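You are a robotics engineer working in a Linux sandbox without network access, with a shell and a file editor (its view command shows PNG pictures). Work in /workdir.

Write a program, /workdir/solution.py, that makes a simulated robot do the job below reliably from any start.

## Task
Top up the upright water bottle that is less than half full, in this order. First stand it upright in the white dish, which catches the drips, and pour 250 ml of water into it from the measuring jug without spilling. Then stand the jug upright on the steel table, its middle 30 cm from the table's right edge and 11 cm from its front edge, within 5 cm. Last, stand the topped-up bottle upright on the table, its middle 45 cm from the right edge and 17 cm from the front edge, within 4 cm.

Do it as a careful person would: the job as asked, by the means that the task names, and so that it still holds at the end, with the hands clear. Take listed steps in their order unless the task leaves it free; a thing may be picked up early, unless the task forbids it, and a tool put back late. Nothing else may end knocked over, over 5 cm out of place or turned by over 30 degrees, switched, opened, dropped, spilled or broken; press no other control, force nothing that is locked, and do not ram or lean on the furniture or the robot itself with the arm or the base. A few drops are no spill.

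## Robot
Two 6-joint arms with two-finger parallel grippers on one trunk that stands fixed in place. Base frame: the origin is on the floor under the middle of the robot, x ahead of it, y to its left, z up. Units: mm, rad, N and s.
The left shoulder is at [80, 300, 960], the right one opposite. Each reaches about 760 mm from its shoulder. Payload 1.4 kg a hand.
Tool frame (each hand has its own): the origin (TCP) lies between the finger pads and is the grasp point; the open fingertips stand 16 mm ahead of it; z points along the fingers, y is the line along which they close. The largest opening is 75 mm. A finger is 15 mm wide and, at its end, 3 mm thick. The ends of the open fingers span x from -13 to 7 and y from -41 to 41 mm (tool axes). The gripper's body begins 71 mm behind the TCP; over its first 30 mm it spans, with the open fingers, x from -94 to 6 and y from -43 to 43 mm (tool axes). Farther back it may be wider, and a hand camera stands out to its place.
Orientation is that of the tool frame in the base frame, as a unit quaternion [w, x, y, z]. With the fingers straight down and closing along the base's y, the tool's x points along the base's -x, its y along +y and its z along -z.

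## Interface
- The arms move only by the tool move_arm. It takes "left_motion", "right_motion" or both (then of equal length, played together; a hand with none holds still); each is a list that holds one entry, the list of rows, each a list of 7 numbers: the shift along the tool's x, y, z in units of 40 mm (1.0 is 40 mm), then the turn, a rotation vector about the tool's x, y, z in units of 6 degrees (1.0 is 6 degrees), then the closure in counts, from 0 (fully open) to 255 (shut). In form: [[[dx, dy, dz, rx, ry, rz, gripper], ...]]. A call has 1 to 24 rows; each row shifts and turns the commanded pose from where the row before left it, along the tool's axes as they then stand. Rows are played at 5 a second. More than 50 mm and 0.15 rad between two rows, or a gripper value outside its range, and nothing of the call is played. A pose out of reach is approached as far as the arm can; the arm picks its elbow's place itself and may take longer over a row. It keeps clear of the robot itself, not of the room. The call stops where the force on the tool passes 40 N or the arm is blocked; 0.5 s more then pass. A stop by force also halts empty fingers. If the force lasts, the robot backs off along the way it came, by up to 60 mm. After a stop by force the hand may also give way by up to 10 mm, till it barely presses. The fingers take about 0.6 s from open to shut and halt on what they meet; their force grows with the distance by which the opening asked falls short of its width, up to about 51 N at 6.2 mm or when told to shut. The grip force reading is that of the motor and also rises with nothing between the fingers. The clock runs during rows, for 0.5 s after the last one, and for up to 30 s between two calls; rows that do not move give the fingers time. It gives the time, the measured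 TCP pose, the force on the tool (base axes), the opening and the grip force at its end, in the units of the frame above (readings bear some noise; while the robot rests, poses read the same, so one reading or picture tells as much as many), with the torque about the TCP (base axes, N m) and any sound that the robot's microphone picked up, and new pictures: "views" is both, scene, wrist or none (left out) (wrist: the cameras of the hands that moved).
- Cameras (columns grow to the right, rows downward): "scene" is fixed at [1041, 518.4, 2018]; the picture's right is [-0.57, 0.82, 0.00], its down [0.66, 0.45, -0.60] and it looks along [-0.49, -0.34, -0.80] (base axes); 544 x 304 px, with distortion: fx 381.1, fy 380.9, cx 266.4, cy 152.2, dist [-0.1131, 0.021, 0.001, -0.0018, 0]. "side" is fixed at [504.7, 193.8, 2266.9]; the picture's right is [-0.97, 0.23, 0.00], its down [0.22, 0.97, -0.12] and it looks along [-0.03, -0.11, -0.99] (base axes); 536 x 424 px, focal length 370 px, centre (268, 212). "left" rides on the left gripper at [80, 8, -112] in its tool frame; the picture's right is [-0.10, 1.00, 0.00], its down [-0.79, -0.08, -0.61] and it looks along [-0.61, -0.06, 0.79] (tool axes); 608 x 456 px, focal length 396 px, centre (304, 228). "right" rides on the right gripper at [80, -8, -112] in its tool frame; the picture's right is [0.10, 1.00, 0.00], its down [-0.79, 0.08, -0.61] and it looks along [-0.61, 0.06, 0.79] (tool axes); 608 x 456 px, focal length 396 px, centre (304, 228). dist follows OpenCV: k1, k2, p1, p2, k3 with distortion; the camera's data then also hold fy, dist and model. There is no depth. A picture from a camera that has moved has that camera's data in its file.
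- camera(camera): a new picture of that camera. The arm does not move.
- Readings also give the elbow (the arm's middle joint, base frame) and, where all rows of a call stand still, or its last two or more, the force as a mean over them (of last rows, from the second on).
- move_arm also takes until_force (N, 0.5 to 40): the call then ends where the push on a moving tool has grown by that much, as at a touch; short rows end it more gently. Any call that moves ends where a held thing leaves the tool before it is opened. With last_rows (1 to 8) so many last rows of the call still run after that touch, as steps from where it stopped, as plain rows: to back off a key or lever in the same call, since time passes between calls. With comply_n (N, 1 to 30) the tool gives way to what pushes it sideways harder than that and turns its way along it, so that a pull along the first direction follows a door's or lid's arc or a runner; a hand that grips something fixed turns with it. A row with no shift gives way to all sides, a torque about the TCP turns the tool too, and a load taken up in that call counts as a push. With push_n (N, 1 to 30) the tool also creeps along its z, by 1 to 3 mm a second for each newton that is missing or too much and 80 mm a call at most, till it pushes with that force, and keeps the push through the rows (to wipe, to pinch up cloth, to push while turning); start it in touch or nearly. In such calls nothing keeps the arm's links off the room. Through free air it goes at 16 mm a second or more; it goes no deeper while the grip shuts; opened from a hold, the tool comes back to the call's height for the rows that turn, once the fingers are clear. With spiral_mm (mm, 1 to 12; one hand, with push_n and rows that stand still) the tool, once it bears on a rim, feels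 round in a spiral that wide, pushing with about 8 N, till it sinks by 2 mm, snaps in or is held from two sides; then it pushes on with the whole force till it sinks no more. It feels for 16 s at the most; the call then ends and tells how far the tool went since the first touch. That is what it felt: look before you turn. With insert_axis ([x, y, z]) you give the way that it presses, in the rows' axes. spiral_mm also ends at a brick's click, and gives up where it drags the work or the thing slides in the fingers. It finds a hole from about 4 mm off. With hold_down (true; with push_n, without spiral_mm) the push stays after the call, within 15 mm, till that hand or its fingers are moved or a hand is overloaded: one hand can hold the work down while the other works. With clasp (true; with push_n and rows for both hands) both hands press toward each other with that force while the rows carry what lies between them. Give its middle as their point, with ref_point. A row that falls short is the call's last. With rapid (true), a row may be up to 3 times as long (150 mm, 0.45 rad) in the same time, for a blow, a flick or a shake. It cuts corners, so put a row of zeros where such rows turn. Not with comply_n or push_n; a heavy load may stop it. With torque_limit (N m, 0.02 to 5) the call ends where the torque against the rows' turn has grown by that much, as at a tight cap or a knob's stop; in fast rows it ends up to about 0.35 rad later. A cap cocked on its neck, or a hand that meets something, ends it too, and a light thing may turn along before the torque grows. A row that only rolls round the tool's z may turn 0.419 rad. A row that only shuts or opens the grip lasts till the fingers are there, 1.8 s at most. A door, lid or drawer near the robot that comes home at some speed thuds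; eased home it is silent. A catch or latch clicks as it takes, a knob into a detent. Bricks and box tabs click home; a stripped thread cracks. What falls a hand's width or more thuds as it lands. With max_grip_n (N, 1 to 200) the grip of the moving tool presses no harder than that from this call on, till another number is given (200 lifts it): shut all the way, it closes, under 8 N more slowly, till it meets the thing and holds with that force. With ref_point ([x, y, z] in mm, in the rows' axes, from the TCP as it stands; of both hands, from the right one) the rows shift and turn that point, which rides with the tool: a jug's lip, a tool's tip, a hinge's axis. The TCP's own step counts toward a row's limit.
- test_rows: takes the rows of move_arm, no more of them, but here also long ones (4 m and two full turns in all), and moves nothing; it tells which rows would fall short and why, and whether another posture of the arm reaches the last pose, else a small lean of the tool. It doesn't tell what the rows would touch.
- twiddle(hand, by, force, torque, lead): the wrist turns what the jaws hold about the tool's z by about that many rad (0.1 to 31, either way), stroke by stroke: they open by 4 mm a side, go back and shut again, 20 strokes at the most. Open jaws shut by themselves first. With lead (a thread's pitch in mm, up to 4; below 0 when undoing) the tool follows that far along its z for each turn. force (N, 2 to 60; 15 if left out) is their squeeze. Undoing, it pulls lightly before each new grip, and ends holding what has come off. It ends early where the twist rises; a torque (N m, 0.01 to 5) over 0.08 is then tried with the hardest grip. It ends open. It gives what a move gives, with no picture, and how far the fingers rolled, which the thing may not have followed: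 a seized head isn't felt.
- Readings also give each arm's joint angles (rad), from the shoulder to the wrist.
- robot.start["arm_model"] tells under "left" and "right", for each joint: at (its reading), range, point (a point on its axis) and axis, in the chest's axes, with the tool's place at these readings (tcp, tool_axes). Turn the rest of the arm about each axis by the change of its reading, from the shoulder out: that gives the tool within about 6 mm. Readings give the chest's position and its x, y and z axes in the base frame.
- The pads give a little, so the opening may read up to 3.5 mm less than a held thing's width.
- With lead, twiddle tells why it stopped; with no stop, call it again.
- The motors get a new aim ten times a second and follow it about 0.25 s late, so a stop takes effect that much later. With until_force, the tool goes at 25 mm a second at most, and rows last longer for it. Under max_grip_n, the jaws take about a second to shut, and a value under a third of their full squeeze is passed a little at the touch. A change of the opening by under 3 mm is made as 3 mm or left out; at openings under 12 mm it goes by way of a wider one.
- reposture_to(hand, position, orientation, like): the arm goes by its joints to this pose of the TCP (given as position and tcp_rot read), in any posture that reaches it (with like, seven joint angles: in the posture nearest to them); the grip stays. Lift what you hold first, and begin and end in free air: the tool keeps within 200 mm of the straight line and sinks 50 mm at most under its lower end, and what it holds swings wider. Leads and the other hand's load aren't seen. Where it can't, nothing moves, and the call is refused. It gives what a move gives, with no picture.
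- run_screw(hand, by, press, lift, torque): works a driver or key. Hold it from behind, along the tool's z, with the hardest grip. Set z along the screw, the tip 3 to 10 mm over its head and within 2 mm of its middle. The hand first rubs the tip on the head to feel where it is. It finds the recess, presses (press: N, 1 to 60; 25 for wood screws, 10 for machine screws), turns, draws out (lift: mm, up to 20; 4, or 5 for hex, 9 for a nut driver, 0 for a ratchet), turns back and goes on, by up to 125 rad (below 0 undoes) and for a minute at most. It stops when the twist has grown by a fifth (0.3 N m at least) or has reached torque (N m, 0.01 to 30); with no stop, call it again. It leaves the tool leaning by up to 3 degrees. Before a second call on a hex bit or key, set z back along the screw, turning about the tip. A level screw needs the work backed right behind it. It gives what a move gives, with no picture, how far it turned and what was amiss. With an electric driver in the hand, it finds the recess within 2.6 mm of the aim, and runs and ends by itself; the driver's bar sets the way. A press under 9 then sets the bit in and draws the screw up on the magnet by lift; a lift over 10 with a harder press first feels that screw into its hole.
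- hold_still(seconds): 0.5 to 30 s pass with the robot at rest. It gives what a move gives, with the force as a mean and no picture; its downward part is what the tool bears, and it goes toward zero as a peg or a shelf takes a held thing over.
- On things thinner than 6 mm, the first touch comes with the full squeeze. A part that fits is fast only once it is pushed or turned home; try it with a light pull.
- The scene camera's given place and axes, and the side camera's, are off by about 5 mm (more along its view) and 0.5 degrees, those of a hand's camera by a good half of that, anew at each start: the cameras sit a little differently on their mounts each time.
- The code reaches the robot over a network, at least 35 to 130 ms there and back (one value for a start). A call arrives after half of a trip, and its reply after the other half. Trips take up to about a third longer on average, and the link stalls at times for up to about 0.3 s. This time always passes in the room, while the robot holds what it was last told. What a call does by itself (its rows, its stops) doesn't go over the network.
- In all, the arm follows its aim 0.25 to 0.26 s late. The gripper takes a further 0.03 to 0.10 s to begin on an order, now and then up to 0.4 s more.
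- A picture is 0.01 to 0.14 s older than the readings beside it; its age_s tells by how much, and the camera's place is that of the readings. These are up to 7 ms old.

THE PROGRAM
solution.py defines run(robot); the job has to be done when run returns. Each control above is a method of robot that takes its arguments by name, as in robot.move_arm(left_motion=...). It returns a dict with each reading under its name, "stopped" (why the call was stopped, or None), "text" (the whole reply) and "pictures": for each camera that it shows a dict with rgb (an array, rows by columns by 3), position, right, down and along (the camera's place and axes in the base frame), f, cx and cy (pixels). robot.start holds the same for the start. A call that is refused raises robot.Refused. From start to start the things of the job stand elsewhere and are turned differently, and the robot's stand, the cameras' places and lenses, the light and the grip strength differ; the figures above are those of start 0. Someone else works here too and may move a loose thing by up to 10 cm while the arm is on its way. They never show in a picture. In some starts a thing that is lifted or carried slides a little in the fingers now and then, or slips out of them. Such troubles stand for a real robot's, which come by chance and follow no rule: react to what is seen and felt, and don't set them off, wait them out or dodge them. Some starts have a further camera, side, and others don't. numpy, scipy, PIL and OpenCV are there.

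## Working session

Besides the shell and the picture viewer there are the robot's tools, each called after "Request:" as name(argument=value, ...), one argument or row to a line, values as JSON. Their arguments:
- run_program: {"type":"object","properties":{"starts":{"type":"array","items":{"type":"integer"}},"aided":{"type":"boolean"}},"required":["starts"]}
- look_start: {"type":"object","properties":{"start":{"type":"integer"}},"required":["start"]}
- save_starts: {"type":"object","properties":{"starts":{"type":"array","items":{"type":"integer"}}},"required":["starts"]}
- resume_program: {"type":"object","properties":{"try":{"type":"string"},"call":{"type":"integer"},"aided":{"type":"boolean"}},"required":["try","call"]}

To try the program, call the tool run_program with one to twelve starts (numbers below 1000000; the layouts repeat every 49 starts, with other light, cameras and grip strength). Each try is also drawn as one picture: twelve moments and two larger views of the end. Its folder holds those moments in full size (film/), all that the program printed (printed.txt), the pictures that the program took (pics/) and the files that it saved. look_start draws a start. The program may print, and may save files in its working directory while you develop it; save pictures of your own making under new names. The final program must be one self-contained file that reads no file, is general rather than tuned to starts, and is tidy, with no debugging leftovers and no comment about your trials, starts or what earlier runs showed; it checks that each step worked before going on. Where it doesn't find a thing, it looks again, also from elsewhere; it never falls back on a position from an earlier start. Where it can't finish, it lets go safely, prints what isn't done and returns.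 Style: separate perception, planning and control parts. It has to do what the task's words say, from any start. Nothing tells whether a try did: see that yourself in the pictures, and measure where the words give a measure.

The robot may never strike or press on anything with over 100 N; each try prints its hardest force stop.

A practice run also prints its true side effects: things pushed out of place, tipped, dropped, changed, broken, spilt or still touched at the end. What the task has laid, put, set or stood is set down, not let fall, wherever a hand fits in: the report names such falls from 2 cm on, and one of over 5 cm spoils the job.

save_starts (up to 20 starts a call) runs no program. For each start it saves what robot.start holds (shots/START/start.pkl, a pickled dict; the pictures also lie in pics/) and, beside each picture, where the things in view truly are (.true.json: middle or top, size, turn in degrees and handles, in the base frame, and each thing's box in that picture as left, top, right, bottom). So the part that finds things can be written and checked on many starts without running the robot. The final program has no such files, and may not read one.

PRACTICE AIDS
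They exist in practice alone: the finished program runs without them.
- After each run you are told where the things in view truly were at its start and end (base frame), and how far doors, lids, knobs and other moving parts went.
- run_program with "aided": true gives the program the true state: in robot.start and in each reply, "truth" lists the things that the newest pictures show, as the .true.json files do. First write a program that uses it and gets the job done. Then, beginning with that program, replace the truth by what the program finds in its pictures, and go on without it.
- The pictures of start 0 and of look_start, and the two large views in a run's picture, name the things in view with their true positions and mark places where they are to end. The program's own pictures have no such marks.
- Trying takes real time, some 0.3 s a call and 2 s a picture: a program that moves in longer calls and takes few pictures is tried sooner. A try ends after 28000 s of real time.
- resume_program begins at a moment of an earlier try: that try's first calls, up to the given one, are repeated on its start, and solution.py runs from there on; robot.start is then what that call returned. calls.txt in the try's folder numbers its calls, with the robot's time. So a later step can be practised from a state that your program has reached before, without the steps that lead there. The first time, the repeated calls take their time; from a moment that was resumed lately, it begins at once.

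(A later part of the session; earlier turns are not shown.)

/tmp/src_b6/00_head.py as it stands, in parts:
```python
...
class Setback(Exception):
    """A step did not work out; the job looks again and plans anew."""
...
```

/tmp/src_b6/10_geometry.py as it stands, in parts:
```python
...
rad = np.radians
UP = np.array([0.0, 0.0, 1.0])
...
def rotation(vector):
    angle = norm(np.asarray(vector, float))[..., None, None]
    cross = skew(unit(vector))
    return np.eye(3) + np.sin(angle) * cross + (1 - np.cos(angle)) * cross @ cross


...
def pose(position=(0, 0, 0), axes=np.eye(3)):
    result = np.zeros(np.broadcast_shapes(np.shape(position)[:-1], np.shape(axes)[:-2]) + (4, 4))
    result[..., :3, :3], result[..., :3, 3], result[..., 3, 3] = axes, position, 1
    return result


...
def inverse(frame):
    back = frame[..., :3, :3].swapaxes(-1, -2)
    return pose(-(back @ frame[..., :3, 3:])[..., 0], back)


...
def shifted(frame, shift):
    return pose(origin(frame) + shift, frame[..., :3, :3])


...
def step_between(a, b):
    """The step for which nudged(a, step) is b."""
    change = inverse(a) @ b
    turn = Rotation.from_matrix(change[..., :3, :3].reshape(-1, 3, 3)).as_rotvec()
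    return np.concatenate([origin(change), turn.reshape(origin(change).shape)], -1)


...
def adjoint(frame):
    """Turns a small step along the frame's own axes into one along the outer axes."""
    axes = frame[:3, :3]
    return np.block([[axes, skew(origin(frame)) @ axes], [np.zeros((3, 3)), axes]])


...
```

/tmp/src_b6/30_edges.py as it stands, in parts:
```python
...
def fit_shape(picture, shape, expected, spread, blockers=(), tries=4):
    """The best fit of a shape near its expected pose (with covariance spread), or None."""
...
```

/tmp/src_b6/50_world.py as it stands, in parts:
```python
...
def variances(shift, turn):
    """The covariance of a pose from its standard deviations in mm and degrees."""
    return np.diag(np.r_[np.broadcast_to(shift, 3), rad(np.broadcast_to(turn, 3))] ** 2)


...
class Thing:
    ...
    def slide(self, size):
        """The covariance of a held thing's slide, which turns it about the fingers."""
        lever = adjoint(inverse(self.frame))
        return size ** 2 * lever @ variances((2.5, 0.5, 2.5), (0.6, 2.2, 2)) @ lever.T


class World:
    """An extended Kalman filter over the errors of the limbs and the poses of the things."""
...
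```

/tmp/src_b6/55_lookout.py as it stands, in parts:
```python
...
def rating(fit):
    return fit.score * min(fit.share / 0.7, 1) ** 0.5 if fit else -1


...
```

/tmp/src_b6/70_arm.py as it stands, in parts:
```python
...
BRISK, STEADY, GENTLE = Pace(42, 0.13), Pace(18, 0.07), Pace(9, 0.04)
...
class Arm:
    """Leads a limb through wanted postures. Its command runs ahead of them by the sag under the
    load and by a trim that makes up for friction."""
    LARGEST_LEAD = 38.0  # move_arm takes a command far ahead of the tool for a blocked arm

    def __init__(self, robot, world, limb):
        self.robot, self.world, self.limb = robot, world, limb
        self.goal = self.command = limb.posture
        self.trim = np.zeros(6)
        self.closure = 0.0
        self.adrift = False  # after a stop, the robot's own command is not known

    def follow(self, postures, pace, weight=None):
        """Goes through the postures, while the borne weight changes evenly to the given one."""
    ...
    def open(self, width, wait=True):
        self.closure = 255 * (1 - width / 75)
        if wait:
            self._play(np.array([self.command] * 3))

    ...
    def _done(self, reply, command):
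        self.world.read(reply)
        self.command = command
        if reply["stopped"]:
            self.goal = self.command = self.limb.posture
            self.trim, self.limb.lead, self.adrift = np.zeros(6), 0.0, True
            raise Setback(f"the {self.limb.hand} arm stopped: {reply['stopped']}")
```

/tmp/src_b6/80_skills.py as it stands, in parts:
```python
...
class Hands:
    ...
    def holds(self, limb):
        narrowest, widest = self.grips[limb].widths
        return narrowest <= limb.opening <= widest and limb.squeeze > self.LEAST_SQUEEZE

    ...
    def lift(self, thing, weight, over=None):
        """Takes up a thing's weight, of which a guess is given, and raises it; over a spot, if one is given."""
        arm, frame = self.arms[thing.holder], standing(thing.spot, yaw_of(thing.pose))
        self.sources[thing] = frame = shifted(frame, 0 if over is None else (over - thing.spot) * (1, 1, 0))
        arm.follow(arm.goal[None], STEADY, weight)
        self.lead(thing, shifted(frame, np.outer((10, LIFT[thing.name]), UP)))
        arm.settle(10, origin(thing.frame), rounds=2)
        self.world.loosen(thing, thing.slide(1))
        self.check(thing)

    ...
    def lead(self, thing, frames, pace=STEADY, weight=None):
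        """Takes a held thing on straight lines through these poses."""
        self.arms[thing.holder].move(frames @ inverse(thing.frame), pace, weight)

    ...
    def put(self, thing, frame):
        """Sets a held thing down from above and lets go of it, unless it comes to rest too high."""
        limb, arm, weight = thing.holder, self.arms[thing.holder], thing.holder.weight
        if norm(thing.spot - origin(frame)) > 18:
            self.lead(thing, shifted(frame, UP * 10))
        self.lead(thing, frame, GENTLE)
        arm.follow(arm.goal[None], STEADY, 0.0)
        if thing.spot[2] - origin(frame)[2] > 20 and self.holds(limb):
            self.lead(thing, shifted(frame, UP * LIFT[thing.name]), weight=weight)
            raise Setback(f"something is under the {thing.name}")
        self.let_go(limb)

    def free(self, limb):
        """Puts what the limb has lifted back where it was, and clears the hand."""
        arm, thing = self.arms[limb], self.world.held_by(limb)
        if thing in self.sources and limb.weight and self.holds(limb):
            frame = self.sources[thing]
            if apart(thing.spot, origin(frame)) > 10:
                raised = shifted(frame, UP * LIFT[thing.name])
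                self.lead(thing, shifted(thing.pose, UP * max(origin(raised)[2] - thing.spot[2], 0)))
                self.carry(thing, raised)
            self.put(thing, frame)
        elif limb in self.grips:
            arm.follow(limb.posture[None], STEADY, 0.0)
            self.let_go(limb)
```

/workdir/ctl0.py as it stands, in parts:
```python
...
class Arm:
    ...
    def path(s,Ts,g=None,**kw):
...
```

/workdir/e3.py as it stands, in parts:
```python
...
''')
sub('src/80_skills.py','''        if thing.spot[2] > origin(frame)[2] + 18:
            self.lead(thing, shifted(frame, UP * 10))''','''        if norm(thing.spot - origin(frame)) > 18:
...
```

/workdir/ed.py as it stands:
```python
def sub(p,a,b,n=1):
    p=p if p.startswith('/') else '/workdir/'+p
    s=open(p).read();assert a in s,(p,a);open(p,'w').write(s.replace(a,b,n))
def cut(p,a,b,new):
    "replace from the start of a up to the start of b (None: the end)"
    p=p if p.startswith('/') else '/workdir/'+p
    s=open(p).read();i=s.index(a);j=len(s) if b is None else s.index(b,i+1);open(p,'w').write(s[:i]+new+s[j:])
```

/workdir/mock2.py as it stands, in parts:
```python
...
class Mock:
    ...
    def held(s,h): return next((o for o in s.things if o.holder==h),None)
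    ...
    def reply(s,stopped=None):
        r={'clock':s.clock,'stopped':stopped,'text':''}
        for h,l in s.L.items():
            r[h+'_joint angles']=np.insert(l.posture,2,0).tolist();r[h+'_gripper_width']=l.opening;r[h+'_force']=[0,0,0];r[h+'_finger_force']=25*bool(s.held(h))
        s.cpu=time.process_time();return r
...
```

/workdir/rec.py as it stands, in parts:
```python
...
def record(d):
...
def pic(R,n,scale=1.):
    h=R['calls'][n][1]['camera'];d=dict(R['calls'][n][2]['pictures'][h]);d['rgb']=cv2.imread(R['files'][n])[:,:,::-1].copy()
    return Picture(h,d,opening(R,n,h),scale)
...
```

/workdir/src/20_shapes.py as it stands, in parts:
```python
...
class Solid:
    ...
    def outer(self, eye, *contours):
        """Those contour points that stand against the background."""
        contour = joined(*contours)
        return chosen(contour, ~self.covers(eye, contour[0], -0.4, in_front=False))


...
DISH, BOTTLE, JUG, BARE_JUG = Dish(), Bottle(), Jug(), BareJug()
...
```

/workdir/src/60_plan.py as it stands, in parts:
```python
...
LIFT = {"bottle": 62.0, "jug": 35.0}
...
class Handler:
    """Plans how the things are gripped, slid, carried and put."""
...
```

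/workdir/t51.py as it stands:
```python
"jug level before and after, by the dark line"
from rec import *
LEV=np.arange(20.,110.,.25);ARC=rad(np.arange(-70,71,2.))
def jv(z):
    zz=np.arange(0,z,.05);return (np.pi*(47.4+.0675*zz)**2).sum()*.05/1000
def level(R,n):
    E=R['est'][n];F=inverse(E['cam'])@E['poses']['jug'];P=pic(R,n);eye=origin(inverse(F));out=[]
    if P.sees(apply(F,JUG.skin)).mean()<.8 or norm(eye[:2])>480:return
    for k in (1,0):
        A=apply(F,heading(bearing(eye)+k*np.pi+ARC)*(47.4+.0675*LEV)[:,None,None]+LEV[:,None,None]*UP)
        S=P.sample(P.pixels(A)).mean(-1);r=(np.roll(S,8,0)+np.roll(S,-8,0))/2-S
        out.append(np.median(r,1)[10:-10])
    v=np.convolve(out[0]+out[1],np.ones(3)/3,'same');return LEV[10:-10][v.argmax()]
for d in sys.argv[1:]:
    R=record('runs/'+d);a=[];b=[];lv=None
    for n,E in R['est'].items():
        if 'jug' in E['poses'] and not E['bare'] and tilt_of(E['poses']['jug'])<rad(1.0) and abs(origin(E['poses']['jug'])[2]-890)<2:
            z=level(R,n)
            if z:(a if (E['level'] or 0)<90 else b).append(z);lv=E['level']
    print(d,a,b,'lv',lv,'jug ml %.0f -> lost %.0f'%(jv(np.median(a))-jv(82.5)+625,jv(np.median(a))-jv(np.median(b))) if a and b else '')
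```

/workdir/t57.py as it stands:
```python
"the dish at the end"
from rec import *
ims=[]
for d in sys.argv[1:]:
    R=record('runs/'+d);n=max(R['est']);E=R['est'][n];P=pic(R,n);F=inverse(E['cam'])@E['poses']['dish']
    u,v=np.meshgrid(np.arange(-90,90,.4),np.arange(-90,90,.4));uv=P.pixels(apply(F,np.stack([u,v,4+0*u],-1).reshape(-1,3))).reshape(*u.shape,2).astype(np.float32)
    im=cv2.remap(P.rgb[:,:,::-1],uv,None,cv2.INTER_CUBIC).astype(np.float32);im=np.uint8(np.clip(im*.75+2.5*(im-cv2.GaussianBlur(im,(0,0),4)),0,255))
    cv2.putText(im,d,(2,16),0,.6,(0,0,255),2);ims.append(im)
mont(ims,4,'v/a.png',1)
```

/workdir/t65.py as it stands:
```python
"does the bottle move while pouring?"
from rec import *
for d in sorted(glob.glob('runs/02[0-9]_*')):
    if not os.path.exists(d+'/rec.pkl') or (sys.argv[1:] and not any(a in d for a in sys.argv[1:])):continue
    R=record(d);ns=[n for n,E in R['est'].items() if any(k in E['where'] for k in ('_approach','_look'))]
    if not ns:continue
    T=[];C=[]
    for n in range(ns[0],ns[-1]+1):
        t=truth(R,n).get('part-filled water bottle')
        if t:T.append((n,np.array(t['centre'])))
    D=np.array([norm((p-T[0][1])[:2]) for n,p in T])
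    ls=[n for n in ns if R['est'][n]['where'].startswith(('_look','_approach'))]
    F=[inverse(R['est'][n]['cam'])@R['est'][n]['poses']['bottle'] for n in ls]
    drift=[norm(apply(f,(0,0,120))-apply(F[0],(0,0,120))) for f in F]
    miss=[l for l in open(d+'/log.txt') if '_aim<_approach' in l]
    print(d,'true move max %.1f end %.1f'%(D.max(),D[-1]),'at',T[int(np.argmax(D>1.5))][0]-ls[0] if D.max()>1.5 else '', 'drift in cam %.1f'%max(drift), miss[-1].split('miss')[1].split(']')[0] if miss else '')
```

```bash
cd /workdir; export OMP_NUM_THREADS=1 OPENBLAS_NUM_THREADS=1; cat > t74.py <<'E'
from rec import *
R=record('runs/024_start214');W=World(R['start']);H=Handler(W);grip=H.handle_grip.frame
th=W.jug;th.frame=inverse(grip);lever=adjoint(grip)
for name,spread in (('slide6',th.slide(6)),('slide8',th.slide(8)),('slide10',th.slide(10)),('plane',lever@variances((20,2,25),(2,15,3))@lever.T)):
  for n in (91,95,98,108):
    P=pic(R,n);E=R['est'][n];C=inverse(E['cam']);F=C@E['poses']['jug']
    bl=[(BOTTLE,C@E['poses']['bottle'])];out=[];t=time.time()
    for k in range(6):
        fit=fit_shape(P,JUG,F,spread+variances(3,1),bl,tries=5)
        s=step_between(np.eye(4),inverse(grip)@inverse(F)@fit.frame@grip);out.append(f'{rating(fit):.2f}({s[0]:.0f},{s[2]:.0f},{np.degrees(s[4]):.0f})')
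    print(name,n,*out,round((time.time()-t)/6,2))
E
timeout 300 python3 t74.py
```

```text
slide6 91 0.19(25,27,6) 0.19(24,27,6) 0.20(13,23,5) 0.17(4,29,12) 0.19(25,27,6) 0.12(9,27,13) 0.22
slide6 95 0.14(-5,23,-1) 0.13(12,22,5) 0.15(15,34,14) 0.13(-3,17,1) 0.16(11,31,14) 0.21(11,27,15) 0.22
slide6 98 0.24(17,41,17) 0.20(15,30,17) 0.15(10,28,8) 0.22(14,19,16) 0.15(10,21,8) 0.15(10,28,8) 0.22
slide6 108 0.14(18,2,-0) 0.12(18,6,2) 0.24(17,20,17) 0.15(17,10,13) 0.24(17,20,17) 0.13(18,2,-0) 0.42
slide8 91 0.36(18,34,17) 0.36(18,33,17) 0.12(9,31,13) 0.36(18,33,17) 0.36(18,34,17) 0.21(13,25,5) 0.29
slide8 95 0.12(3,33,2) 0.12(14,18,-1) 0.14(12,19,7) 0.14(17,18,-1) 0.14(12,21,5) 0.12(22,-28,3) 0.29
slide8 98 0.26(18,44,17) 0.16(11,21,8) 0.23(15,19,16) 0.14(11,17,8) 0.23(15,19,16) 0.27(19,46,17) 0.34
slide8 108 0.26(17,19,17) 0.13(19,7,1) 0.11(5,-7,-11) 0.26(17,19,17) 0.15(13,34,18) 0.14(20,8,-0) 0.43
slide10 91 0.22(18,36,17) 0.19(21,28,6) 0.27(17,38,17) 0.36(18,33,17) 0.19(24,27,5) 0.36(18,33,17) 0.21
slide10 95 0.22(11,26,15) 0.24(17,48,16) 0.07(21,-16,6) 0.13(12,21,5) 0.24(17,48,16) 0.21(16,35,15) 0.25
slide10 98 0.22(17,31,17) 0.27(19,45,17) 0.27(19,46,17) 0.16(11,21,8) 0.27(19,46,17) 0.16(11,21,8) 0.27
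slide10 108 0.13(18,2,-0) 0.24(19,49,18) 0.24(19,54,18) 0.11(11,9,-9) 0.15(20,8,-1) 0.26(17,19,17) 0.23
plane 91 0.12(10,32,13) 0.36(19,40,17) 0.36(19,39,17) 0.36(19,39,17) 0.36(19,39,17) 0.11(10,32,13) 0.21
plane 95 0.23(13,40,16) 0.28(17,46,18) 0.23(17,47,16) 0.28(17,46,18) 0.22(11,32,15) 0.21(17,44,16) 0.21
plane 98 0.26(18,42,17) 0.25(18,42,17) 0.25(18,42,17) 0.26(18,42,17) 0.25(18,42,17) 0.26(18,42,17) 0.21
plane 108 0.22(19,44,18) 0.20(18,39,18) 0.22(19,44,18) 0.20(18,39,18) 0.12(19,6,10) 0.12(19,6,10) 0.22
```

```bash
cd /workdir; export OMP_NUM_THREADS=1 OPENBLAS_NUM_THREADS=1; cat > t75.py <<'E'
import glob,re
# largest relative change of the opening between shutting and opening, for lifted things
out=[]
for f in sorted(glob.glob('runs/02[0-9]_start*/log.txt')):
    hold={}
    for ln in open(f):
        m=re.match(r' *(\d+) +([\d.]+) +\d+s +([lr]) (\S+) (\S+) .* w([\d.]+) g([\d.]+) .* W([\d.]+) ',ln)
        if not m: continue
        n,t,h,rows,where,w,g,W=m.groups();w=float(w)
        if where.startswith('take<take_jug') or where.startswith('take<take_bottle'): hold[h]=[w,0,'']
        elif h in hold:
            if where.startswith('let_go') or 'left the' in ln:
                out.append((round(hold[h][1],3),f[5:-8],hold[h][0],hold[h][2]));del hold[h]
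            elif abs(w/hold[h][0]-1)>hold[h][1]: hold[h][1:]=abs(w/hold[h][0]-1),f'{n} {where} {w}'
out.sort(reverse=True)
for o in out[:16]:print(*o)
print(len(out))
E
python3 t75.py; timeout 200 python3 t65.py 024_; timeout 300 python3 t51.py 024_start201 024_start210 024_start219 024_start224 024_start225 024_start228 024_start231 | tail -12
```

```text
1.162 024_start214 9.9 80 move<lead<carry<_approach 21.4
0.164 020_start9 25.0 230 move<lead<lift<take_bottle 20.9
0.118 020_start36 10.2 125 move<lead<_aim<_stream 9.0
0.051 020_start9 9.8 202 move<lead<carry<hover 9.3
0.05 022_start120 10.0 174 move<lead<_aim<_pause 9.5
0.04 024_start214 9.9 233 move<lead<_aim<_stream 9.5
0.04 023_start184 9.9 161 move<lead<_aim<_pause 9.5
0.032 023_start180 25.0 206 put<set_down<stand_bottle_on_table<g 24.2
0.031 024_start219 9.6 183 move<lead<carry<hover 9.9
0.031 023_start177 9.6 55 move<lead<carry<_approach 9.9
0.031 022_start118 9.6 198 move<lead<carry<hover 9.9
0.031 021_start59 9.7 123 move<lead<_aim<_stream 9.4
0.031 020_start25 9.6 96 move<lead<carry<_approach 9.9
0.03 023_start174 9.9 174 move<lead<_aim<_stream 9.6
0.03 021_start52 9.9 186 move<lead<_aim<_stream 9.6
0.03 021_start51 9.9 103 move<lead<_aim<_approach 9.6
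131
runs/024_start201 true move max 0.0 end 0.0 at  drift in cam 3.6 
runs/024_start210 true move max 0.0 end 0.0 at  drift in cam 3.1 
runs/024_start214 true move max 0.0 end 0.0 at  drift in cam 2.4 
runs/024_start219 true move max 0.0 end 0.0 at  drift in cam 3.3 
runs/024_start224 true move max 0.0 end 0.0 at  drift in cam 4.2 
runs/024_start225 true move max 0.0 end 0.0 at  drift in cam 2.9 
runs/024_start228 true move max 0.0 end 0.0 at  drift in cam 2.6 
runs/024_start231 true move max 0.0 end 0.0 at  drift in cam 2.8 
024_start201 [np.float64(76.25), np.float64(79.5), np.float64(79.5), np.float64(77.5), np.float64(79.5), np.float64(78.75)] [np.float64(47.75), np.float64(48.0)] lv 166.11358893748724 jug ml 596 -> lost 262
024_start210 [np.float64(77.75), np.float64(79.5), np.float64(79.25), np.float64(78.75), np.float64(78.5), np.float64(79.5)] [np.float64(49.5), np.float64(47.0), np.float64(47.5), np.float64(48.25), np.float64(47.25), np.float64(49.0), np.float64(49.0)] lv 166.8171635864102 jug ml 594 -> lost 258
024_start219 [np.float64(76.5), np.float64(79.75), np.float64(78.75), np.float64(78.5)] [np.float64(50.0), np.float64(48.75), np.float64(49.25), np.float64(44.5), np.float64(48.0), np.float64(49.0), np.float64(49.0)] lv 166.16685890847137 jug ml 591 -> lost 249
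024_start224 [np.float64(78.5), np.float64(92.0), np.float64(79.0), np.float64(78.75), np.float64(79.5), np.float64(79.0)] [np.float64(49.0), np.float64(70.25), np.float64(90.75), np.float64(56.0), np.float64(47.0), np.float64(48.5), np.float64(49.0)] lv 169.27848954923616 jug ml 594 -> lost 252
024_start225 [np.float64(79.0), np.float64(80.25), np.float64(78.5), np.float64(78.5)] [np.float64(47.25), np.float64(44.5), np.float64(44.5), np.float64(101.0), np.float64(45.75), np.float64(46.75), np.float64(46.75)] lv 167.7925922274208 jug ml 592 -> lost 268
024_start228 [np.float64(77.75), np.float64(79.25), np.float64(79.25), np.float64(79.5), np.float64(79.75), np.float64(78.75), np.float64(81.0)] [np.float64(48.25), np.float64(47.0), np.float64(46.75), np.float64(30.0), np.float64(48.25), np.float64(48.5), np.float64(48.5)] lv 168.0581587779214 jug ml 596 -> lost 260
024_start231 [np.float64(79.0), np.float64(78.5), np.float64(78.5), np.float64(78.5)] [np.float64(49.75), np.float64(51.0), np.float64(50.75), np.float64(50.75), np.float64(50.5), np.float64(50.25), np.float64(50.0)] lv 164.66637396665672 jug ml 590 -> lost 236
```

```bash
cd /workdir; export OMP_NUM_THREADS=1 OPENBLAS_NUM_THREADS=1; grep -E '^ *(9[0-9]|1[0-4][0-9]) .* r rep' runs/020_start36/log.txt | grep -oE '^ *[0-9]+|w[0-9.]+ g[0-9.]+' | paste - - | tr '\n' ';'; echo; timeout 200 python3 t57.py 024_start201 024_start210 024_start214 024_start219 024_start224 024_start225 024_start228 024_start231 && echo ok
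```

```text
 93	w9.3 g58.1; 94	w9.3 g58.5; 97	w9.3 g57.6; 99	w9.3 g58.6;101	w9.3 g58.6;103	w9.3 g57.9;105	w9.3 g58.0;107	w9.3 g57.8;109	w9.3 g57.8;111	w9.3 g58.0;113	w9.3 g58.3;115	w9.3 g58.2;117	w9.3 g58.1;119	w9.3 g57.9;121	w9.3 g57.6;123	w9.3 g58.2;125	w9.0 g58.0;127	w9.0 g57.9;129	w9.0 g57.8;131	w9.0 g58.4;133	w9.0 g57.6;135	w9.0 g58.4;137	w9.0 g57.6;139	w9.0 g58.0;141	w9.0 g58.0;143	w9.0 g58.0;145	w9.0 g58.1;147	w9.0 g58.2;149	w9.0 g58.3;
ok
```

View /workdir/v/a.png

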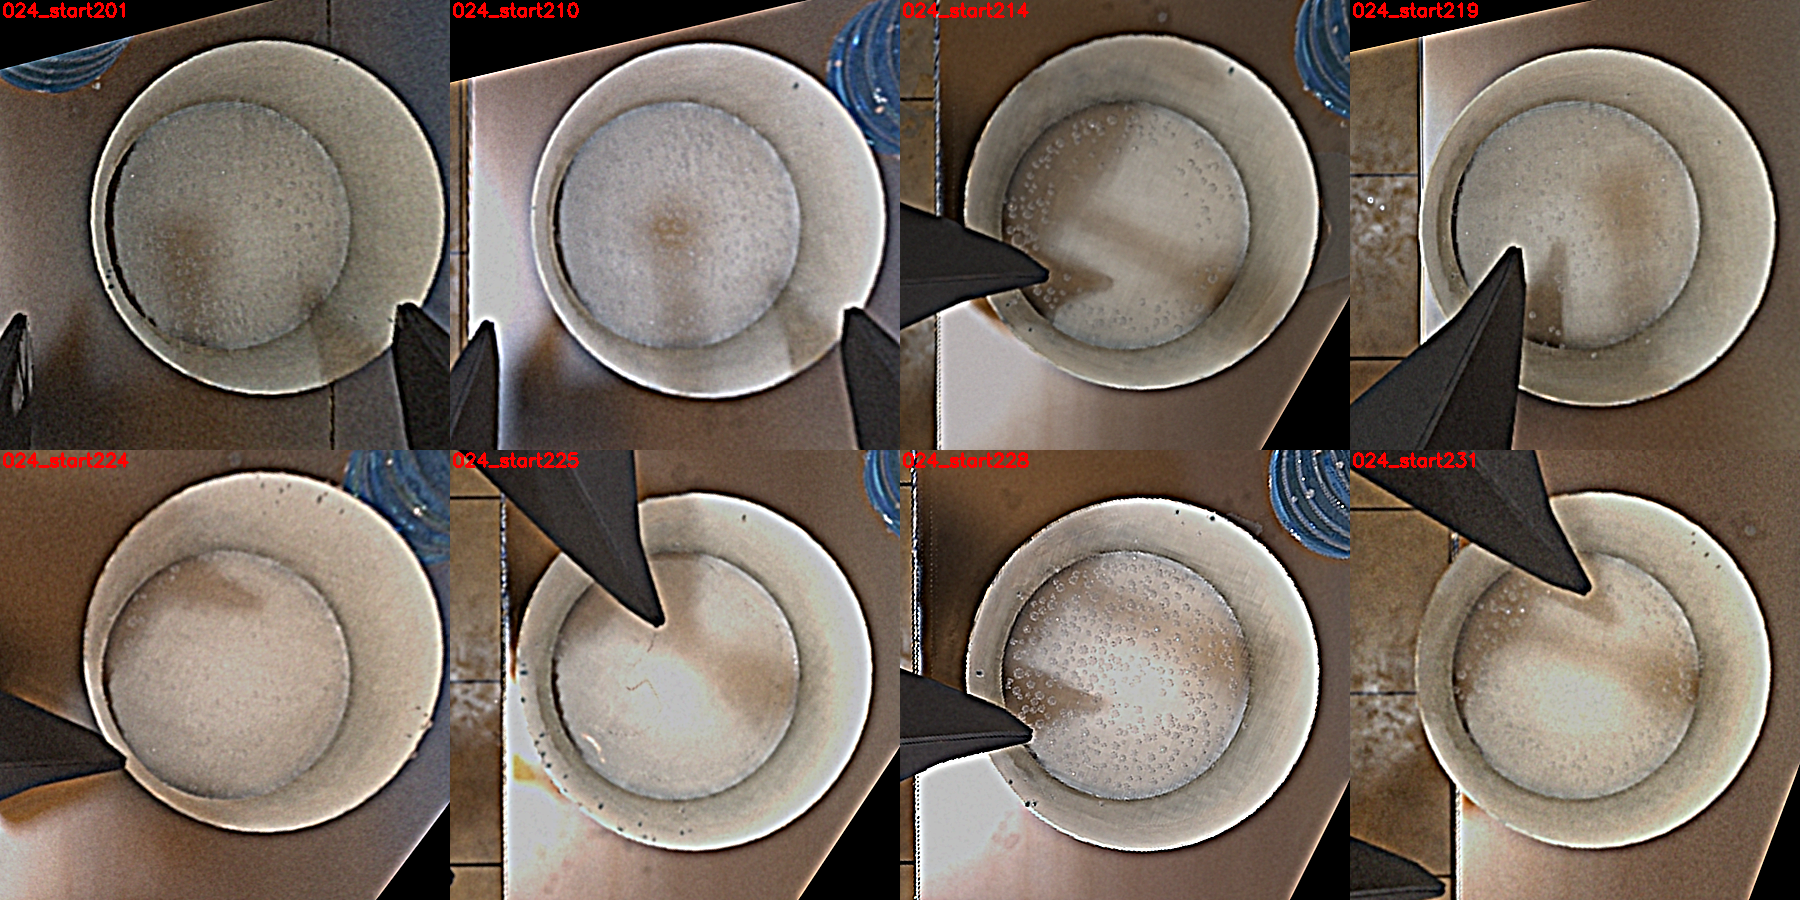

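```bash
cd /workdir; python3 - <<'E'
import sys; sys.path.insert(0,'/workdir')
from ed import sub
p='src/70_arm.py'
sub(p,'''    LARGEST_LEAD = 38.0  # move_arm takes a command far ahead of the tool for a blocked arm
''','''    LARGEST_LEAD = 38.0  # move_arm takes a command far ahead of the tool for a blocked arm
    SLIDE = 0.09  # a sudden change of the opening by this share tells that the load has slid
''')
sub(p,'''        self.closure = 0.0
''','''        self.closure = 0.0
        self.hold = None  # the opening that bears a lifted thing, as long as that has not slid
''')
sub(p,'''        self.closure = 255 * (1 - width / 75)
''','''        self.closure, self.hold = 255 * (1 - width / 75), None
''')
sub(p,'''        self.command = command
        if reply["stopped"]:
            self.goal = self.command = self.limb.posture
            self.trim, self.limb.lead, self.adrift = np.zeros(6), 0.0, True
            raise Setback(f"the {self.limb.hand} arm stopped: {reply['stopped']}")
''','''        slid = self.hold and abs(self.limb.opening / self.hold - 1) > self.SLIDE
        self.command, self.hold = command, self.limb.opening if self.hold and not slid else None
        if reply["stopped"]:
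            self.goal = self.command = self.limb.posture
            self.trim, self.limb.lead, self.adrift = np.zeros(6), 0.0, True
            raise Setback(f"the {self.limb.hand} arm stopped: {reply['stopped']}")
        if slid:
            self.goal = self.limb.posture
            raise Setback(f"the load has slid in the {self.limb.hand} hand")
''')
p='src/80_skills.py'
sub(p,'''        arm.follow(arm.goal[None], STEADY, weight)
        self.lead(thing, shifted(frame, np.outer((10, LIFT[thing.name]), UP)))
''','''        arm.hold = thing.holder.opening
        arm.follow(arm.goal[None], STEADY, weight)
        self.lead(thing, shifted(frame, np.outer((10, LIFT[thing.name]), UP)))
''')
sub(p,'''> 20 and self.holds(limb):''','''> 20 and arm.hold:''')
sub(p,'''        if thing in self.sources and limb.weight and self.holds(limb):
            frame = self.sources[thing]
''','''        lifted = thing in self.sources and limb.weight
        if lifted and not self.holds(limb) and limb.opening > self.grips[limb].widths[0]:
            arm.follow(arm.goal[None], STEADY)  # the fingers are still shutting, and may catch it
        if lifted and self.holds(limb):
            frame = self.sources[thing]
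''')
E
cat mock2.py
```

```text
"offline mock: soft arms, grasping, dish drag, pouring, crude renderer"
from dev import *
import traceback,io,contextlib
class Obj:
    def __init__(s,name,shape,frame): s.name,s.shape,s.frame,s.holder,s.rel,s.mode=name,shape,frame,None,None,None
class Mock:
    class Refused(Exception): pass
    def __init__(s,n,nudge=False,slide=False,slip=False,save=None):
        s.rng=np.random.default_rng(n);s.start=pickle.load(open(f'/workdir/shots/{n%49}/start.pkl','rb'));T=truths(n)
        s.L={h:Limb(h,s.start,None) for h in HANDS};s.cmd={};s.closure={h:0. for h in HANDS};s.clock=0.;s.calls=0;s.pics=0;s.save=save
        for h,l in s.L.items():
            l.error=l.error+np.linalg.cholesky(Limb.SPREAD)@s.rng.normal(size=24)*.9;s.cmd[h]=l.posture.copy()
        s.table=T['table'];s.dish,s.bottle,s.jug=Obj('dish',DISH,T['dish']),Obj('bottle',BOTTLE,T['bottle']),Obj('jug',JUG,T['jug'])
        s.things=[s.dish,s.bottle,s.jug];s.home=origin(s.dish.frame).copy()
        s.vj=s.rng.uniform(480,700);s.vb=s.vb0=BOTTLE.volume(74);s.air=[];s.spill=0;s.flow=0;s.cpu=time.process_time();s.cpusum=0
        s.notes={};s.nudge=s.rng.uniform(3,60) if nudge else None;s.slide=slide;s.slip=s.rng.uniform(1,25) if slip else None;s.heldtime=0
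        s.bias=s.rng.normal(size=3)*.004
        s.bg=cv2.resize(s.rng.uniform(70,120,(12,16,1)).astype(np.float32).repeat(3,2),(608,456),interpolation=cv2.INTER_CUBIC)
        s.noise=s.rng.normal(size=(500,650,3)).astype(np.float32)*2.5
    def note(s,k,v,worse=max):
        old=s.notes.get(k);s.notes[k]=(round(float(v),1),round(s.clock)) if old is None or worse(old[0],v)!=old[0] else old
    def weight(s,o): return {'dish':0,'jug':1.7+s.vj*WATER_WEIGHT,'bottle':.25+s.vb*WATER_WEIGHT}[o.name]
    def floor(s,o): return 894 if o is s.bottle and apart(origin(o.frame),origin(s.dish.frame))<40 else 890
    def held(s,h): return next((o for o in s.things if o.holder==h),None)
    def step(s,dt):
        s.clock+=dt
        for h,l in s.L.items():
            o=s.held(h);fr=np.array([.006,.008,.008,.02,.02,.02])
            def at(w):
                q=l.posture
                for _ in range(2):
                    want=s.cmd[h]-w*l.chain.sag(q,l.centre);q=np.clip(l.posture,want-fr,want+fr)
                return q
            if o is None or o.mode=='rim':
                l.weight=0;l.posture=at(min(s.weight(o)*.2,1.5) if o else 0)
                if o:
                    F=l.tool()@o.rel;p=apply(F,o.pt);F=standing((0,0,890),yaw_of(F));o.frame=shifted(F,(p-apply(F,o.pt))*(1,1,0));s.note('rim z err',abs(p[2]-890-o.pt[2]))
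            else:
                c=Handler.CENTRES[o.name]+((25*tilt_of(o.frame),0,0) if o is s.jug else 0);l.centre=apply(o.rel,c);W=s.weight(o)
                def low(w):
                    l.weight=w;F=l.tool(at(w))@o.rel;return F[2,3]-s.floor(o)
                w=W
                if low(W)<0:
                    a,b=-60,W
                    for _ in range(12):
                        w=(a+b)/2
                        if low(w)<0:b=w
                        else:a=w
                    s.note('press '+o.name,-w)
                l.weight=w;l.posture=at(w);o.frame=l.tool()@o.rel
                if w==W:
                    s.heldtime+=dt
                    if s.slide and s.rng.random()<dt/12:
                        o.rel=nudged(o.rel,np.linalg.cholesky(Thing.slide(type('x',(),{'frame':o.rel}),1.5)+1e-9*np.eye(6))@s.rng.normal(size=6));print(f'   [slide {o.name} {s.clock:.0f}]')
                    if s.slip and s.heldtime>s.slip and o.frame[2,3]<960 and (o is s.jug or not 40<apart(origin(o.frame),origin(s.dish.frame))<95):
                        s.slip=None;print(f'   [slip {o.name} {s.clock:.0f}]');s.release(o);l.opening=0
            # fingers
            want=75*(1-s.closure[h]/255);o=s.held(h)
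            if o and want>l.opening+1:s.release(o);o=None
            if not o:
                l.opening=float(np.clip(want,l.opening-90*dt,l.opening+125*dt))
                if want<5:s.grasp(h)
        b,d=origin(s.bottle.frame),origin(s.dish.frame)
        if b[2]<930:
            g=apart(b,d)
            if 22<g<50: s.dish.frame=shifted(s.dish.frame,unit((b-d)*(1,1,0))*(g-22));s.note('dish pulled',g-22)
            elif 50<=g<88: s.note('HIT bottle-dish',min(g-50,88-g))
        for o in s.things[1:]:
            for p in s.things:
                if p is not o and not(o is s.bottle and p is s.dish):
                    g=p.shape.distance(apply(inverse(p.frame)@o.frame,JUG.wall[:,::6].reshape(-1,3) if o is s.jug else o.shape.skin)).min()+(3 if o.frame[2,3]>1000 or p.frame[2,3]>1000 else 0)
                    if g<0:s.note(f'HIT {o.name}-{p.name}',-g)
        bl={h:l.balls() for h,l in s.L.items()};s.near=[h for h,l in s.L.items() if l.opening<45]
        for h,B in bl.items():
            for p in s.things:
                g=(p.shape.distance(apply(inverse(p.frame),B.centres))-B.radii)[6 if p is s.dish and h in s.near else 0 if p is s.dish else 6:].min()
                if g<0:s.note(f'HIT {h}-{p.name}',-g)
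            bx=Room.FURNITURE+origin(s.table);e=B.centres[:,None];g=(box_distance(np.maximum(bx[:,0]-e,e-bx[:,1]))-B.radii[:,None]).min(0)
            if g.min()<0:s.note(f'HIT {h}-box{np.argmin(g)}',-g.min())
        g=(pair_distances(bl['left'].centres,bl['right'].centres)-bl['right'].radii-bl['left'].radii[:,None]).min()
        if g<0:s.note('HIT arms',-g)
        # water
        F=s.jug.frame;head=max(s.vj-JUG.capacity(tilt_of(F))-15,0);s.flow=head/3.6;out=min(s.flow*dt,head);s.vj-=out
        if out>.01:
            hit=apply(F,JUG.LIP)+heading(yaw_of(F))*(1+s.flow*.2);m=apply(s.bottle.frame,BOTTLE.MOUTH);off=apart(hit,m)
            s.note('stream off',off);s.note('flow',s.flow);s.note('lip low',hit[2]-m[2],min);s.note('lip high',hit[2]-m[2])
            share=np.clip((13.5-off)/6,0,1);s.air.append((s.clock+.25,out*share));s.spill+=out*(1-share)
        s.vb+=sum(v for t,v in s.air if t<=s.clock);s.air=[a for a in s.air if a[0]>s.clock]
        if s.nudge and s.clock>s.nudge:
            o=s.things[s.rng.integers(3)];F=shifted(o.frame,heading(s.rng.uniform(0,7))*s.rng.uniform(40,100));rel=origin(F)-origin(s.table)
            free=all(p is o or apart(origin(F),origin(p.frame))>150 and apart(origin(o.frame),origin(p.frame))>40 for p in s.things) and 60<rel[0]<230 and rel[1]>170
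            free=free and all((o.shape.distance(apply(inverse(G),B.centres))-B.radii).min()>30 for B in bl.values() for G in (F,o.frame))
            if free and not o.holder:
                o.frame=F;s.nudge=None;print(f'   [nudge {o.name} {s.clock:.0f}]')
                if o is s.dish:s.home=origin(F).copy()
    def grasp(s,h):
        l=s.L[h];T=l.tool();rim=[p for p in JUG.rim[0]-UP*5]
        for o,mode,pts,w in [(s.bottle,'neck',np.outer(np.arange(214,233,2),UP),24),(s.jug,'bar',JUG.bar[0],10),(s.jug,'rim',np.array(rim),7),(s.dish,'rim',circle(57,33,80)[0],5)]:
            if l.opening>w:continue
            P=apply(inverse(T)@o.frame,pts);ok=(np.abs(P[:,0]+3)<10)&(P[:,2]<(12 if mode!='neck' else 8))&(P[:,2]>-30)&(np.abs(P[:,1])<(36 if mode=='neck' else 18))
            if ok.any() and not o.holder and l.opening>w-20:
                k=np.argmin(np.where(ok,norm(P*(1,.1,.3)),1e9));s.note('grasp off '+mode,abs(P[k,1]))
                o.rel=shifted(inverse(T)@o.frame,(0,-P[k,1],0));o.holder,o.mode,o.pt=h,mode,pts[k];l.opening=w;l.centre=apply(o.rel,Handler.CENTRES[o.name])
                if mode!='neck':
                    want=bearing(pts[k])+np.pi if mode=='rim' else rad(-3.9);turn=wrap(2*(bearing(T[:3,1])-yaw_of(o.frame)-want))/2
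                    s.note('swing '+o.name,abs(np.degrees(turn)));p=apply(T@o.rel,pts[k]);o.rel=inverse(T)@standing(p,turn)@shifted(T@o.rel,-p)
                if mode=='bar':o.rel=pose(axes=rotation((rad(s.rng.normal()*.5),0,rad(s.rng.normal()*2))))@o.rel
                return
    def release(s,o):
        s.note('fall '+o.name,o.frame[2,3]-s.floor(o));s.note('tilt at release',np.degrees(tilt_of(o.frame)))
        o.frame=standing((*origin(o.frame)[:2],s.floor(o)),yaw_of(o.frame));o.holder=None
    def begin(s):
        dt=time.process_time()-s.cpu;s.cpusum+=dt;s.calls+=1
        assert s.calls<1500
        for _ in range(int(np.ceil((dt+.09)/.4))):s.step((dt+.09)/np.ceil((dt+.09)/.4))
    def reply(s,stopped=None):
        r={'clock':s.clock,'stopped':stopped,'text':''}
        for h,l in s.L.items():
            r[h+'_joint angles']=np.insert(l.posture,2,0).tolist();r[h+'_gripper_width']=l.opening;r[h+'_force']=[0,0,0];r[h+'_finger_force']=25*bool(s.held(h))
        s.cpu=time.process_time();return r
    def ik(s,h,T):
        c=s.L[h].chain;q=s.cmd[h].copy()
        for _ in range(12):
            tool,points,axes=c.forward(q);st=step_between(tool,T);e=np.r_[tool[:3,:3]@st[:3],200*tool[:3,:3]@st[3:]]
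            if norm(e)<.01:break
            J=np.concatenate([np.cross(axes,origin(tool)-points),200*axes],-1);q=q+np.linalg.solve(J@J.T+4*np.eye(6),J@e)
        if norm(e)>3 or c.margin(q)<-.01:s.note('short '+h,max(norm(e),-c.margin(q)*300))
        s.note('sing '+h,abs(np.sin(q[4])),min);s.note('wristrad '+h,apart(points[3],points[0]),min)
        return np.clip(q,c.low-.2,c.high)
    def move_arm(s,max_grip_n=None,views=None,**kw):
        s.begin()
        for h in HANDS:
            for row in kw.get(h+'_motion',[[]])[0]:
                row=np.array(row);assert len(kw[h+'_motion'][0])<=24 and 0<=row[6]<=255
                if norm(row[:3])*40>50 or norm(row[3:6])*rad(6)>.15:print('REFUSED',row);raise s.Refused('row too long')
                s.cmd[h]=s.ik(h,nudged(s.L[h].chain.forward(s.cmd[h])[0],row[:6]*np.repeat([40,rad(6)],3)));s.closure[h]=row[6];s.step(.2)
        s.step(.25);s.step(.25)
        for h,l in s.L.items():s.note('lead at rows',norm(origin(l.chain.forward(s.cmd[h])[0])-origin(l.chain.forward(l.posture)[0])))
        return s.reply()
    def reposture_to(s,hand,position,orientation,like):
        s.begin();a=s.cmd[hand];b=np.array(like)[Chain.JOINTS]
        for k in (.33,.67,1,1):s.cmd[hand]=a+(b-a)*k;s.step(.2)
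        return s.reply()
    def camera(s,camera):
        s.begin();s.pics+=1;l=s.L[camera];d=dict(s.start['pictures'][camera]);d['rgb']=s.render(l)
        F=l.chain.forward(l.posture)[0]@l.mount;d.update(position=origin(F),right=F[:3,0],down=F[:3,1],along=F[:3,2])
        if s.save:cv2.imwrite(f'{s.save}/{s.pics:03d}_{camera}.png',d['rgb'][:,:,::-1])
        s.cpu=time.process_time();return {'pictures':{camera:d}}
    def render(s,l):
        C=inverse(l.camera());im=s.bg.copy();P=l.lens
        def px(F,p):
            c=apply(C@F,np.array(p,float));return np.int32(np.clip(P.pixels(c[c[:,2]>25]),-3000,3000)*8)
        def mask(polys,hull=True):
            m=np.zeros((456,608),np.uint8)
            for p in polys:
                if len(p)>2:cv2.fillPoly(m,[cv2.convexHull(p) if hull else p],255,cv2.LINE_AA,3)
            return cv2.erode(m,np.ones((2,2)))//2+cv2.erode(m,np.ones((2,2)),anchor=(0,0))//2
        def blend(m,col,a=1.):
            x,y,w,h=cv2.boundingRect(m);k=m[y:y+h,x:x+w,None]*np.float32(a/255);v=im[y:y+h,x:x+w];v+=(np.float32(col)-v)*k
        def line(p,col,closed=False):
            m=np.zeros((456,608),np.uint8);cv2.polylines(m,[p],closed,255,1,cv2.LINE_AA,3);blend(m,col)
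        blend(mask([px(s.table,lattice(np.linspace(0,600,20),np.linspace(0,1300,30)))]),(125,122,120))
        for pts,_,k in TABLE.lines[:2]:line(px(s.table,pts),(230,230,225))
        eye=origin(l.camera());order=sorted(s.things,key=lambda o:-apart(origin(o.frame),eye)-(50 if o is s.dish else 0))
        for o in order:
            F=o.frame
            if o is s.dish:
                blend(mask([px(F,np.r_[circle(50.7,0,40)[0],circle(58.5,38,40)[0]])]),(160,156,140));blend(mask([px(F,circle(61.2,40,60)[0])]),(225,220,200))
            elif o is s.bottle:
                S=np.r_[BOTTLE.samples[:-1:2],[(12.6,232.5)]];rings=[circle(r,z,24)[0] for r,z in S]
                blend(mask([px(F,np.r_[a,b]) for a,b in zip(rings,rings[1:])]),(30,70,125),.85)
                lv=BOTTLE.level(s.vb)+s.rng.normal()*min(s.flow/8,2);zs=np.linspace(3,lv,14);rings=[circle(BOTTLE.radius_at(z)-.6,z,24)[0] for z in zs]
                blend(mask([px(F,np.r_[a,b]) for a,b in zip(rings,rings[1:])]),(58,100,140),.9)
                if apart(origin(F),origin(s.dish.frame))<40:
                    a=bearing(apply(inverse(s.dish.frame),eye))+np.linspace(-1,1,20)
                    blend(mask([px(s.dish.frame,np.r_[heading(a)*50.7,heading(a[::-1])*58.5+UP*38])],False),(160,156,140))
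            else:
                W=JUG.wall[:,::4];rings=[circle(50.6,1.7,60)[0],W[8],W[16],W[19],W[22],JUG.rim[0]]
                blend(mask([px(F,np.r_[a,b]) for a,b in zip(rings,rings[1:])]),(185,185,178),.33);line(px(F,JUG.rim[0]),(200,200,195),True)
                e=apply(inverse(F),eye);p,_,r=JUG.bar_sides(e);vis=~JUG.covers(e,p,0)
                blend(mask([px(F,[p[k]+r[k],p[k]-r[k],p[k+1]+r[k+1],p[k+1]-r[k+1]]) for k in range(len(p)-1) if vis[k]]),(195,195,188),.55)
        o=next(x for x in s.L.values() if x is not l);B=o.balls();c=apply(C,B.centres);m=np.zeros((456,608),np.uint8)
        near=min(norm(origin(t.frame)-eye) for t in s.things)
        for p,r in zip(c,B.radii):
            if p[2]>r and norm(p)<near+60:cv2.circle(m,tuple(int(v) for v in np.clip(P.pixels(p),-3000,3000)),int(.7*r*P.focal[0]/p[2]),255,-1)
        blend(m,(45,45,45));blend(cv2.erode(np.uint8(~P._clear_pixels(l.opening))*255,np.ones((15,15))),(40,40,40))
        a,b=s.rng.integers(40,size=2);return np.uint8(np.clip(im+s.noise[a:a+456,b:b+608],0,255))
    def result(s):
        t=origin(s.table);j=apart(apply(s.jug.frame,(-14.7,0,0)),t+JUG_GOAL);j2=apart(origin(s.jug.frame),t+JUG_GOAL);b=apart(origin(s.bottle.frame),t+BOTTLE_GOAL);d=apart(origin(s.dish.frame),s.home)
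        ok=max(j,j2)<50 and b<40 and d<50 and abs(s.vb-s.vb0-250)<25 and s.spill<5 and not any(o.holder for o in s.things)
        return f"{'OK  ' if ok else 'FAIL'} in {s.vb-s.vb0:.0f} spill {s.spill:.0f} jug {j:.0f}/{j2:.0f} bottle {b:.0f} dish {d:.0f}/{np.degrees(yaw_of(s.dish.frame)):.0f} t {s.clock:.0f} cpu {s.cpusum:.0f} calls {s.calls} pics {s.pics}"
def trace(cls,names,M):
    for n in names:
        f=cls.__dict__[n];f=getattr(f,'orig',f)
        def g(self,*a,_f=f,_n=n,**k):
            print(f'  {M.clock:6.1f} {_n}');return _f(self,*a,**k)
        g.orig=f;g.__name__=n;setattr(cls,n,g)
if __name__=='__main__':
    opts={a:True for a in sys.argv[1:] if a in('nudge','slide','slip')};V='-v' in sys.argv
    for n in [int(a) for a in sys.argv[1:] if a.isdigit()]:
        if 'save' in sys.argv:os.system('rm -rf /tmp/mp;mkdir -p /tmp/mp');opts['save']='/tmp/mp'
        M=Mock(n,**opts);t=time.time()
        if V:
            trace(Job,'find_table find_things stand_bottle_in_dish stand_bottle_on_table move_dish turn_jug take_jug pour stand_jug'.split(),M);trace(Pour,['_stream','_pause'],M)
        try:run(M)
        except Exception:traceback.print_exc(limit=-5,file=sys.stdout)
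        print(n,M.result(),f'({time.time()-t:.0f}s)');print('    ',' '.join(f'{k}={v[0]}@{v[1]}' for k,v in M.notes.items() if V or k.startswith(('HIT','short','stream')) or k.startswith(('fall','press','grasp')) and v[0]>6),flush=True)
```

```bash
cd /workdir; export OMP_NUM_THREADS=1 OPENBLAS_NUM_THREADS=1; python3 - <<'E'
import sys; sys.path.insert(0,'/workdir')
from ed import sub
p='mock2.py'
sub(p,"slip=False,save=None):","slip=False,save=None,catch=False):\n        s.catch,s.loose_till=catch,None")
sub(p,"                    s.heldtime+=dt\n","""                    s.heldtime+=dt
                    if s.catch and o is s.jug and o.frame[2,3]>955:
                        s.catch=False;s.loose_till=s.clock+s.rng.uniform(.1,1.2);l.opening=21.4;o.rel=pose((18,0,42),rotation((0,rad(17),0)))@o.rel;print(f'   [catch {s.clock:.0f}]')
                if s.loose_till and s.clock>s.loose_till and o is s.jug:s.loose_till=None;l.opening=8.8
                if w==W:
""")
sub(p,"25*bool(s.held(h))","25*bool(s.held(h))*(not s.loose_till)")
sub(p,"('nudge','slide','slip')}","('nudge','slide','slip','catch')}")
E
(timeout 500 python3 mock2.py 18 3 7 catch > /tmp/m1.txt 2>&1 &) ; timeout 400 python3 mock2.py 5 nudge slide -v 2>&1 | grep -v '\[slide' > /tmp/m2.txt; timeout 200 python3 mock2.py 9 11 slip >> /tmp/m2.txt 2>&1; sleep 10; cat /tmp/m1.txt /tmp/m2.txt
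```

```text
   [catch 98]
Setback: the load has slid in the right hand
Done: poured 242 ml.
18 OK   in 246 spill 0 jug 4/11 bottle 3 dish 0/0 t 261 cpu 30 calls 271 pics 83 (36s)
     stream off=8.0@197
   [catch 143]
Setback: the load has slid in the right hand
Done: poured 253 ml.
3 OK   in 253 spill 0 jug 6/9 bottle 2 dish 21/6 t 309 cpu 40 calls 302 pics 91 (48s)
     stream off=7.1@237
     3.6 find_table
     8.7 find_things
    26.0 move_dish
    44.2 stand_bottle_in_dish
   [nudge jug 56]
    74.0 turn_jug
Setback: the jug has been moved
    81.5 find_things
    86.2 turn_jug
   111.0 take_jug
   128.3 pour
   151.4 _stream
   191.6 _pause
   199.9 stand_jug
   223.2 stand_bottle_on_table
Done: poured 250 ml.
5 OK   in 252 spill 0 jug 7/9 bottle 34 dish 42/-3 t 258 cpu 33 calls 262 pics 87 (39s)
     sing left=0.3@89 wristrad left=126.0@1 lead at rows=37.9@69 sing right=0.4@80 wristrad right=126.2@3 grasp off rim=3.7@36 swing dish=3.2@36 rim z err=6.2@109 fall dish=0.0@42 tilt at release=1.3@255 grasp off neck=2.2@58 press bottle=0.2@71 fall bottle=0.0@255 swing jug=2.6@98 fall jug=0.0@221 grasp off bar=0.4@123 press jug=0.5@123 stream off=5.3@192 flow=19.2@189 lip low=6.7@189 lip high=11.8@175 HIT right-jug=1.6@220
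   [slip jug 103]
Done: poured 246 ml.
9 OK   in 247 spill 0 jug 6/9 bottle 4 dish 0/0 t 229 cpu 29 calls 229 pics 70 (36s)
     HIT right-jug=2.9@69 fall jug=26.6@103 stream off=7.2@163
   [slip jug 174]
Setback: the load has slid in the right hand
Done: poured 256 ml.
11 OK   in 256 spill 0 jug 3/17 bottle 5 dish 0/0 t 216 cpu 28 calls 225 pics 74 (33s)
     fall jug=66.7@174 stream off=3.7@139
```

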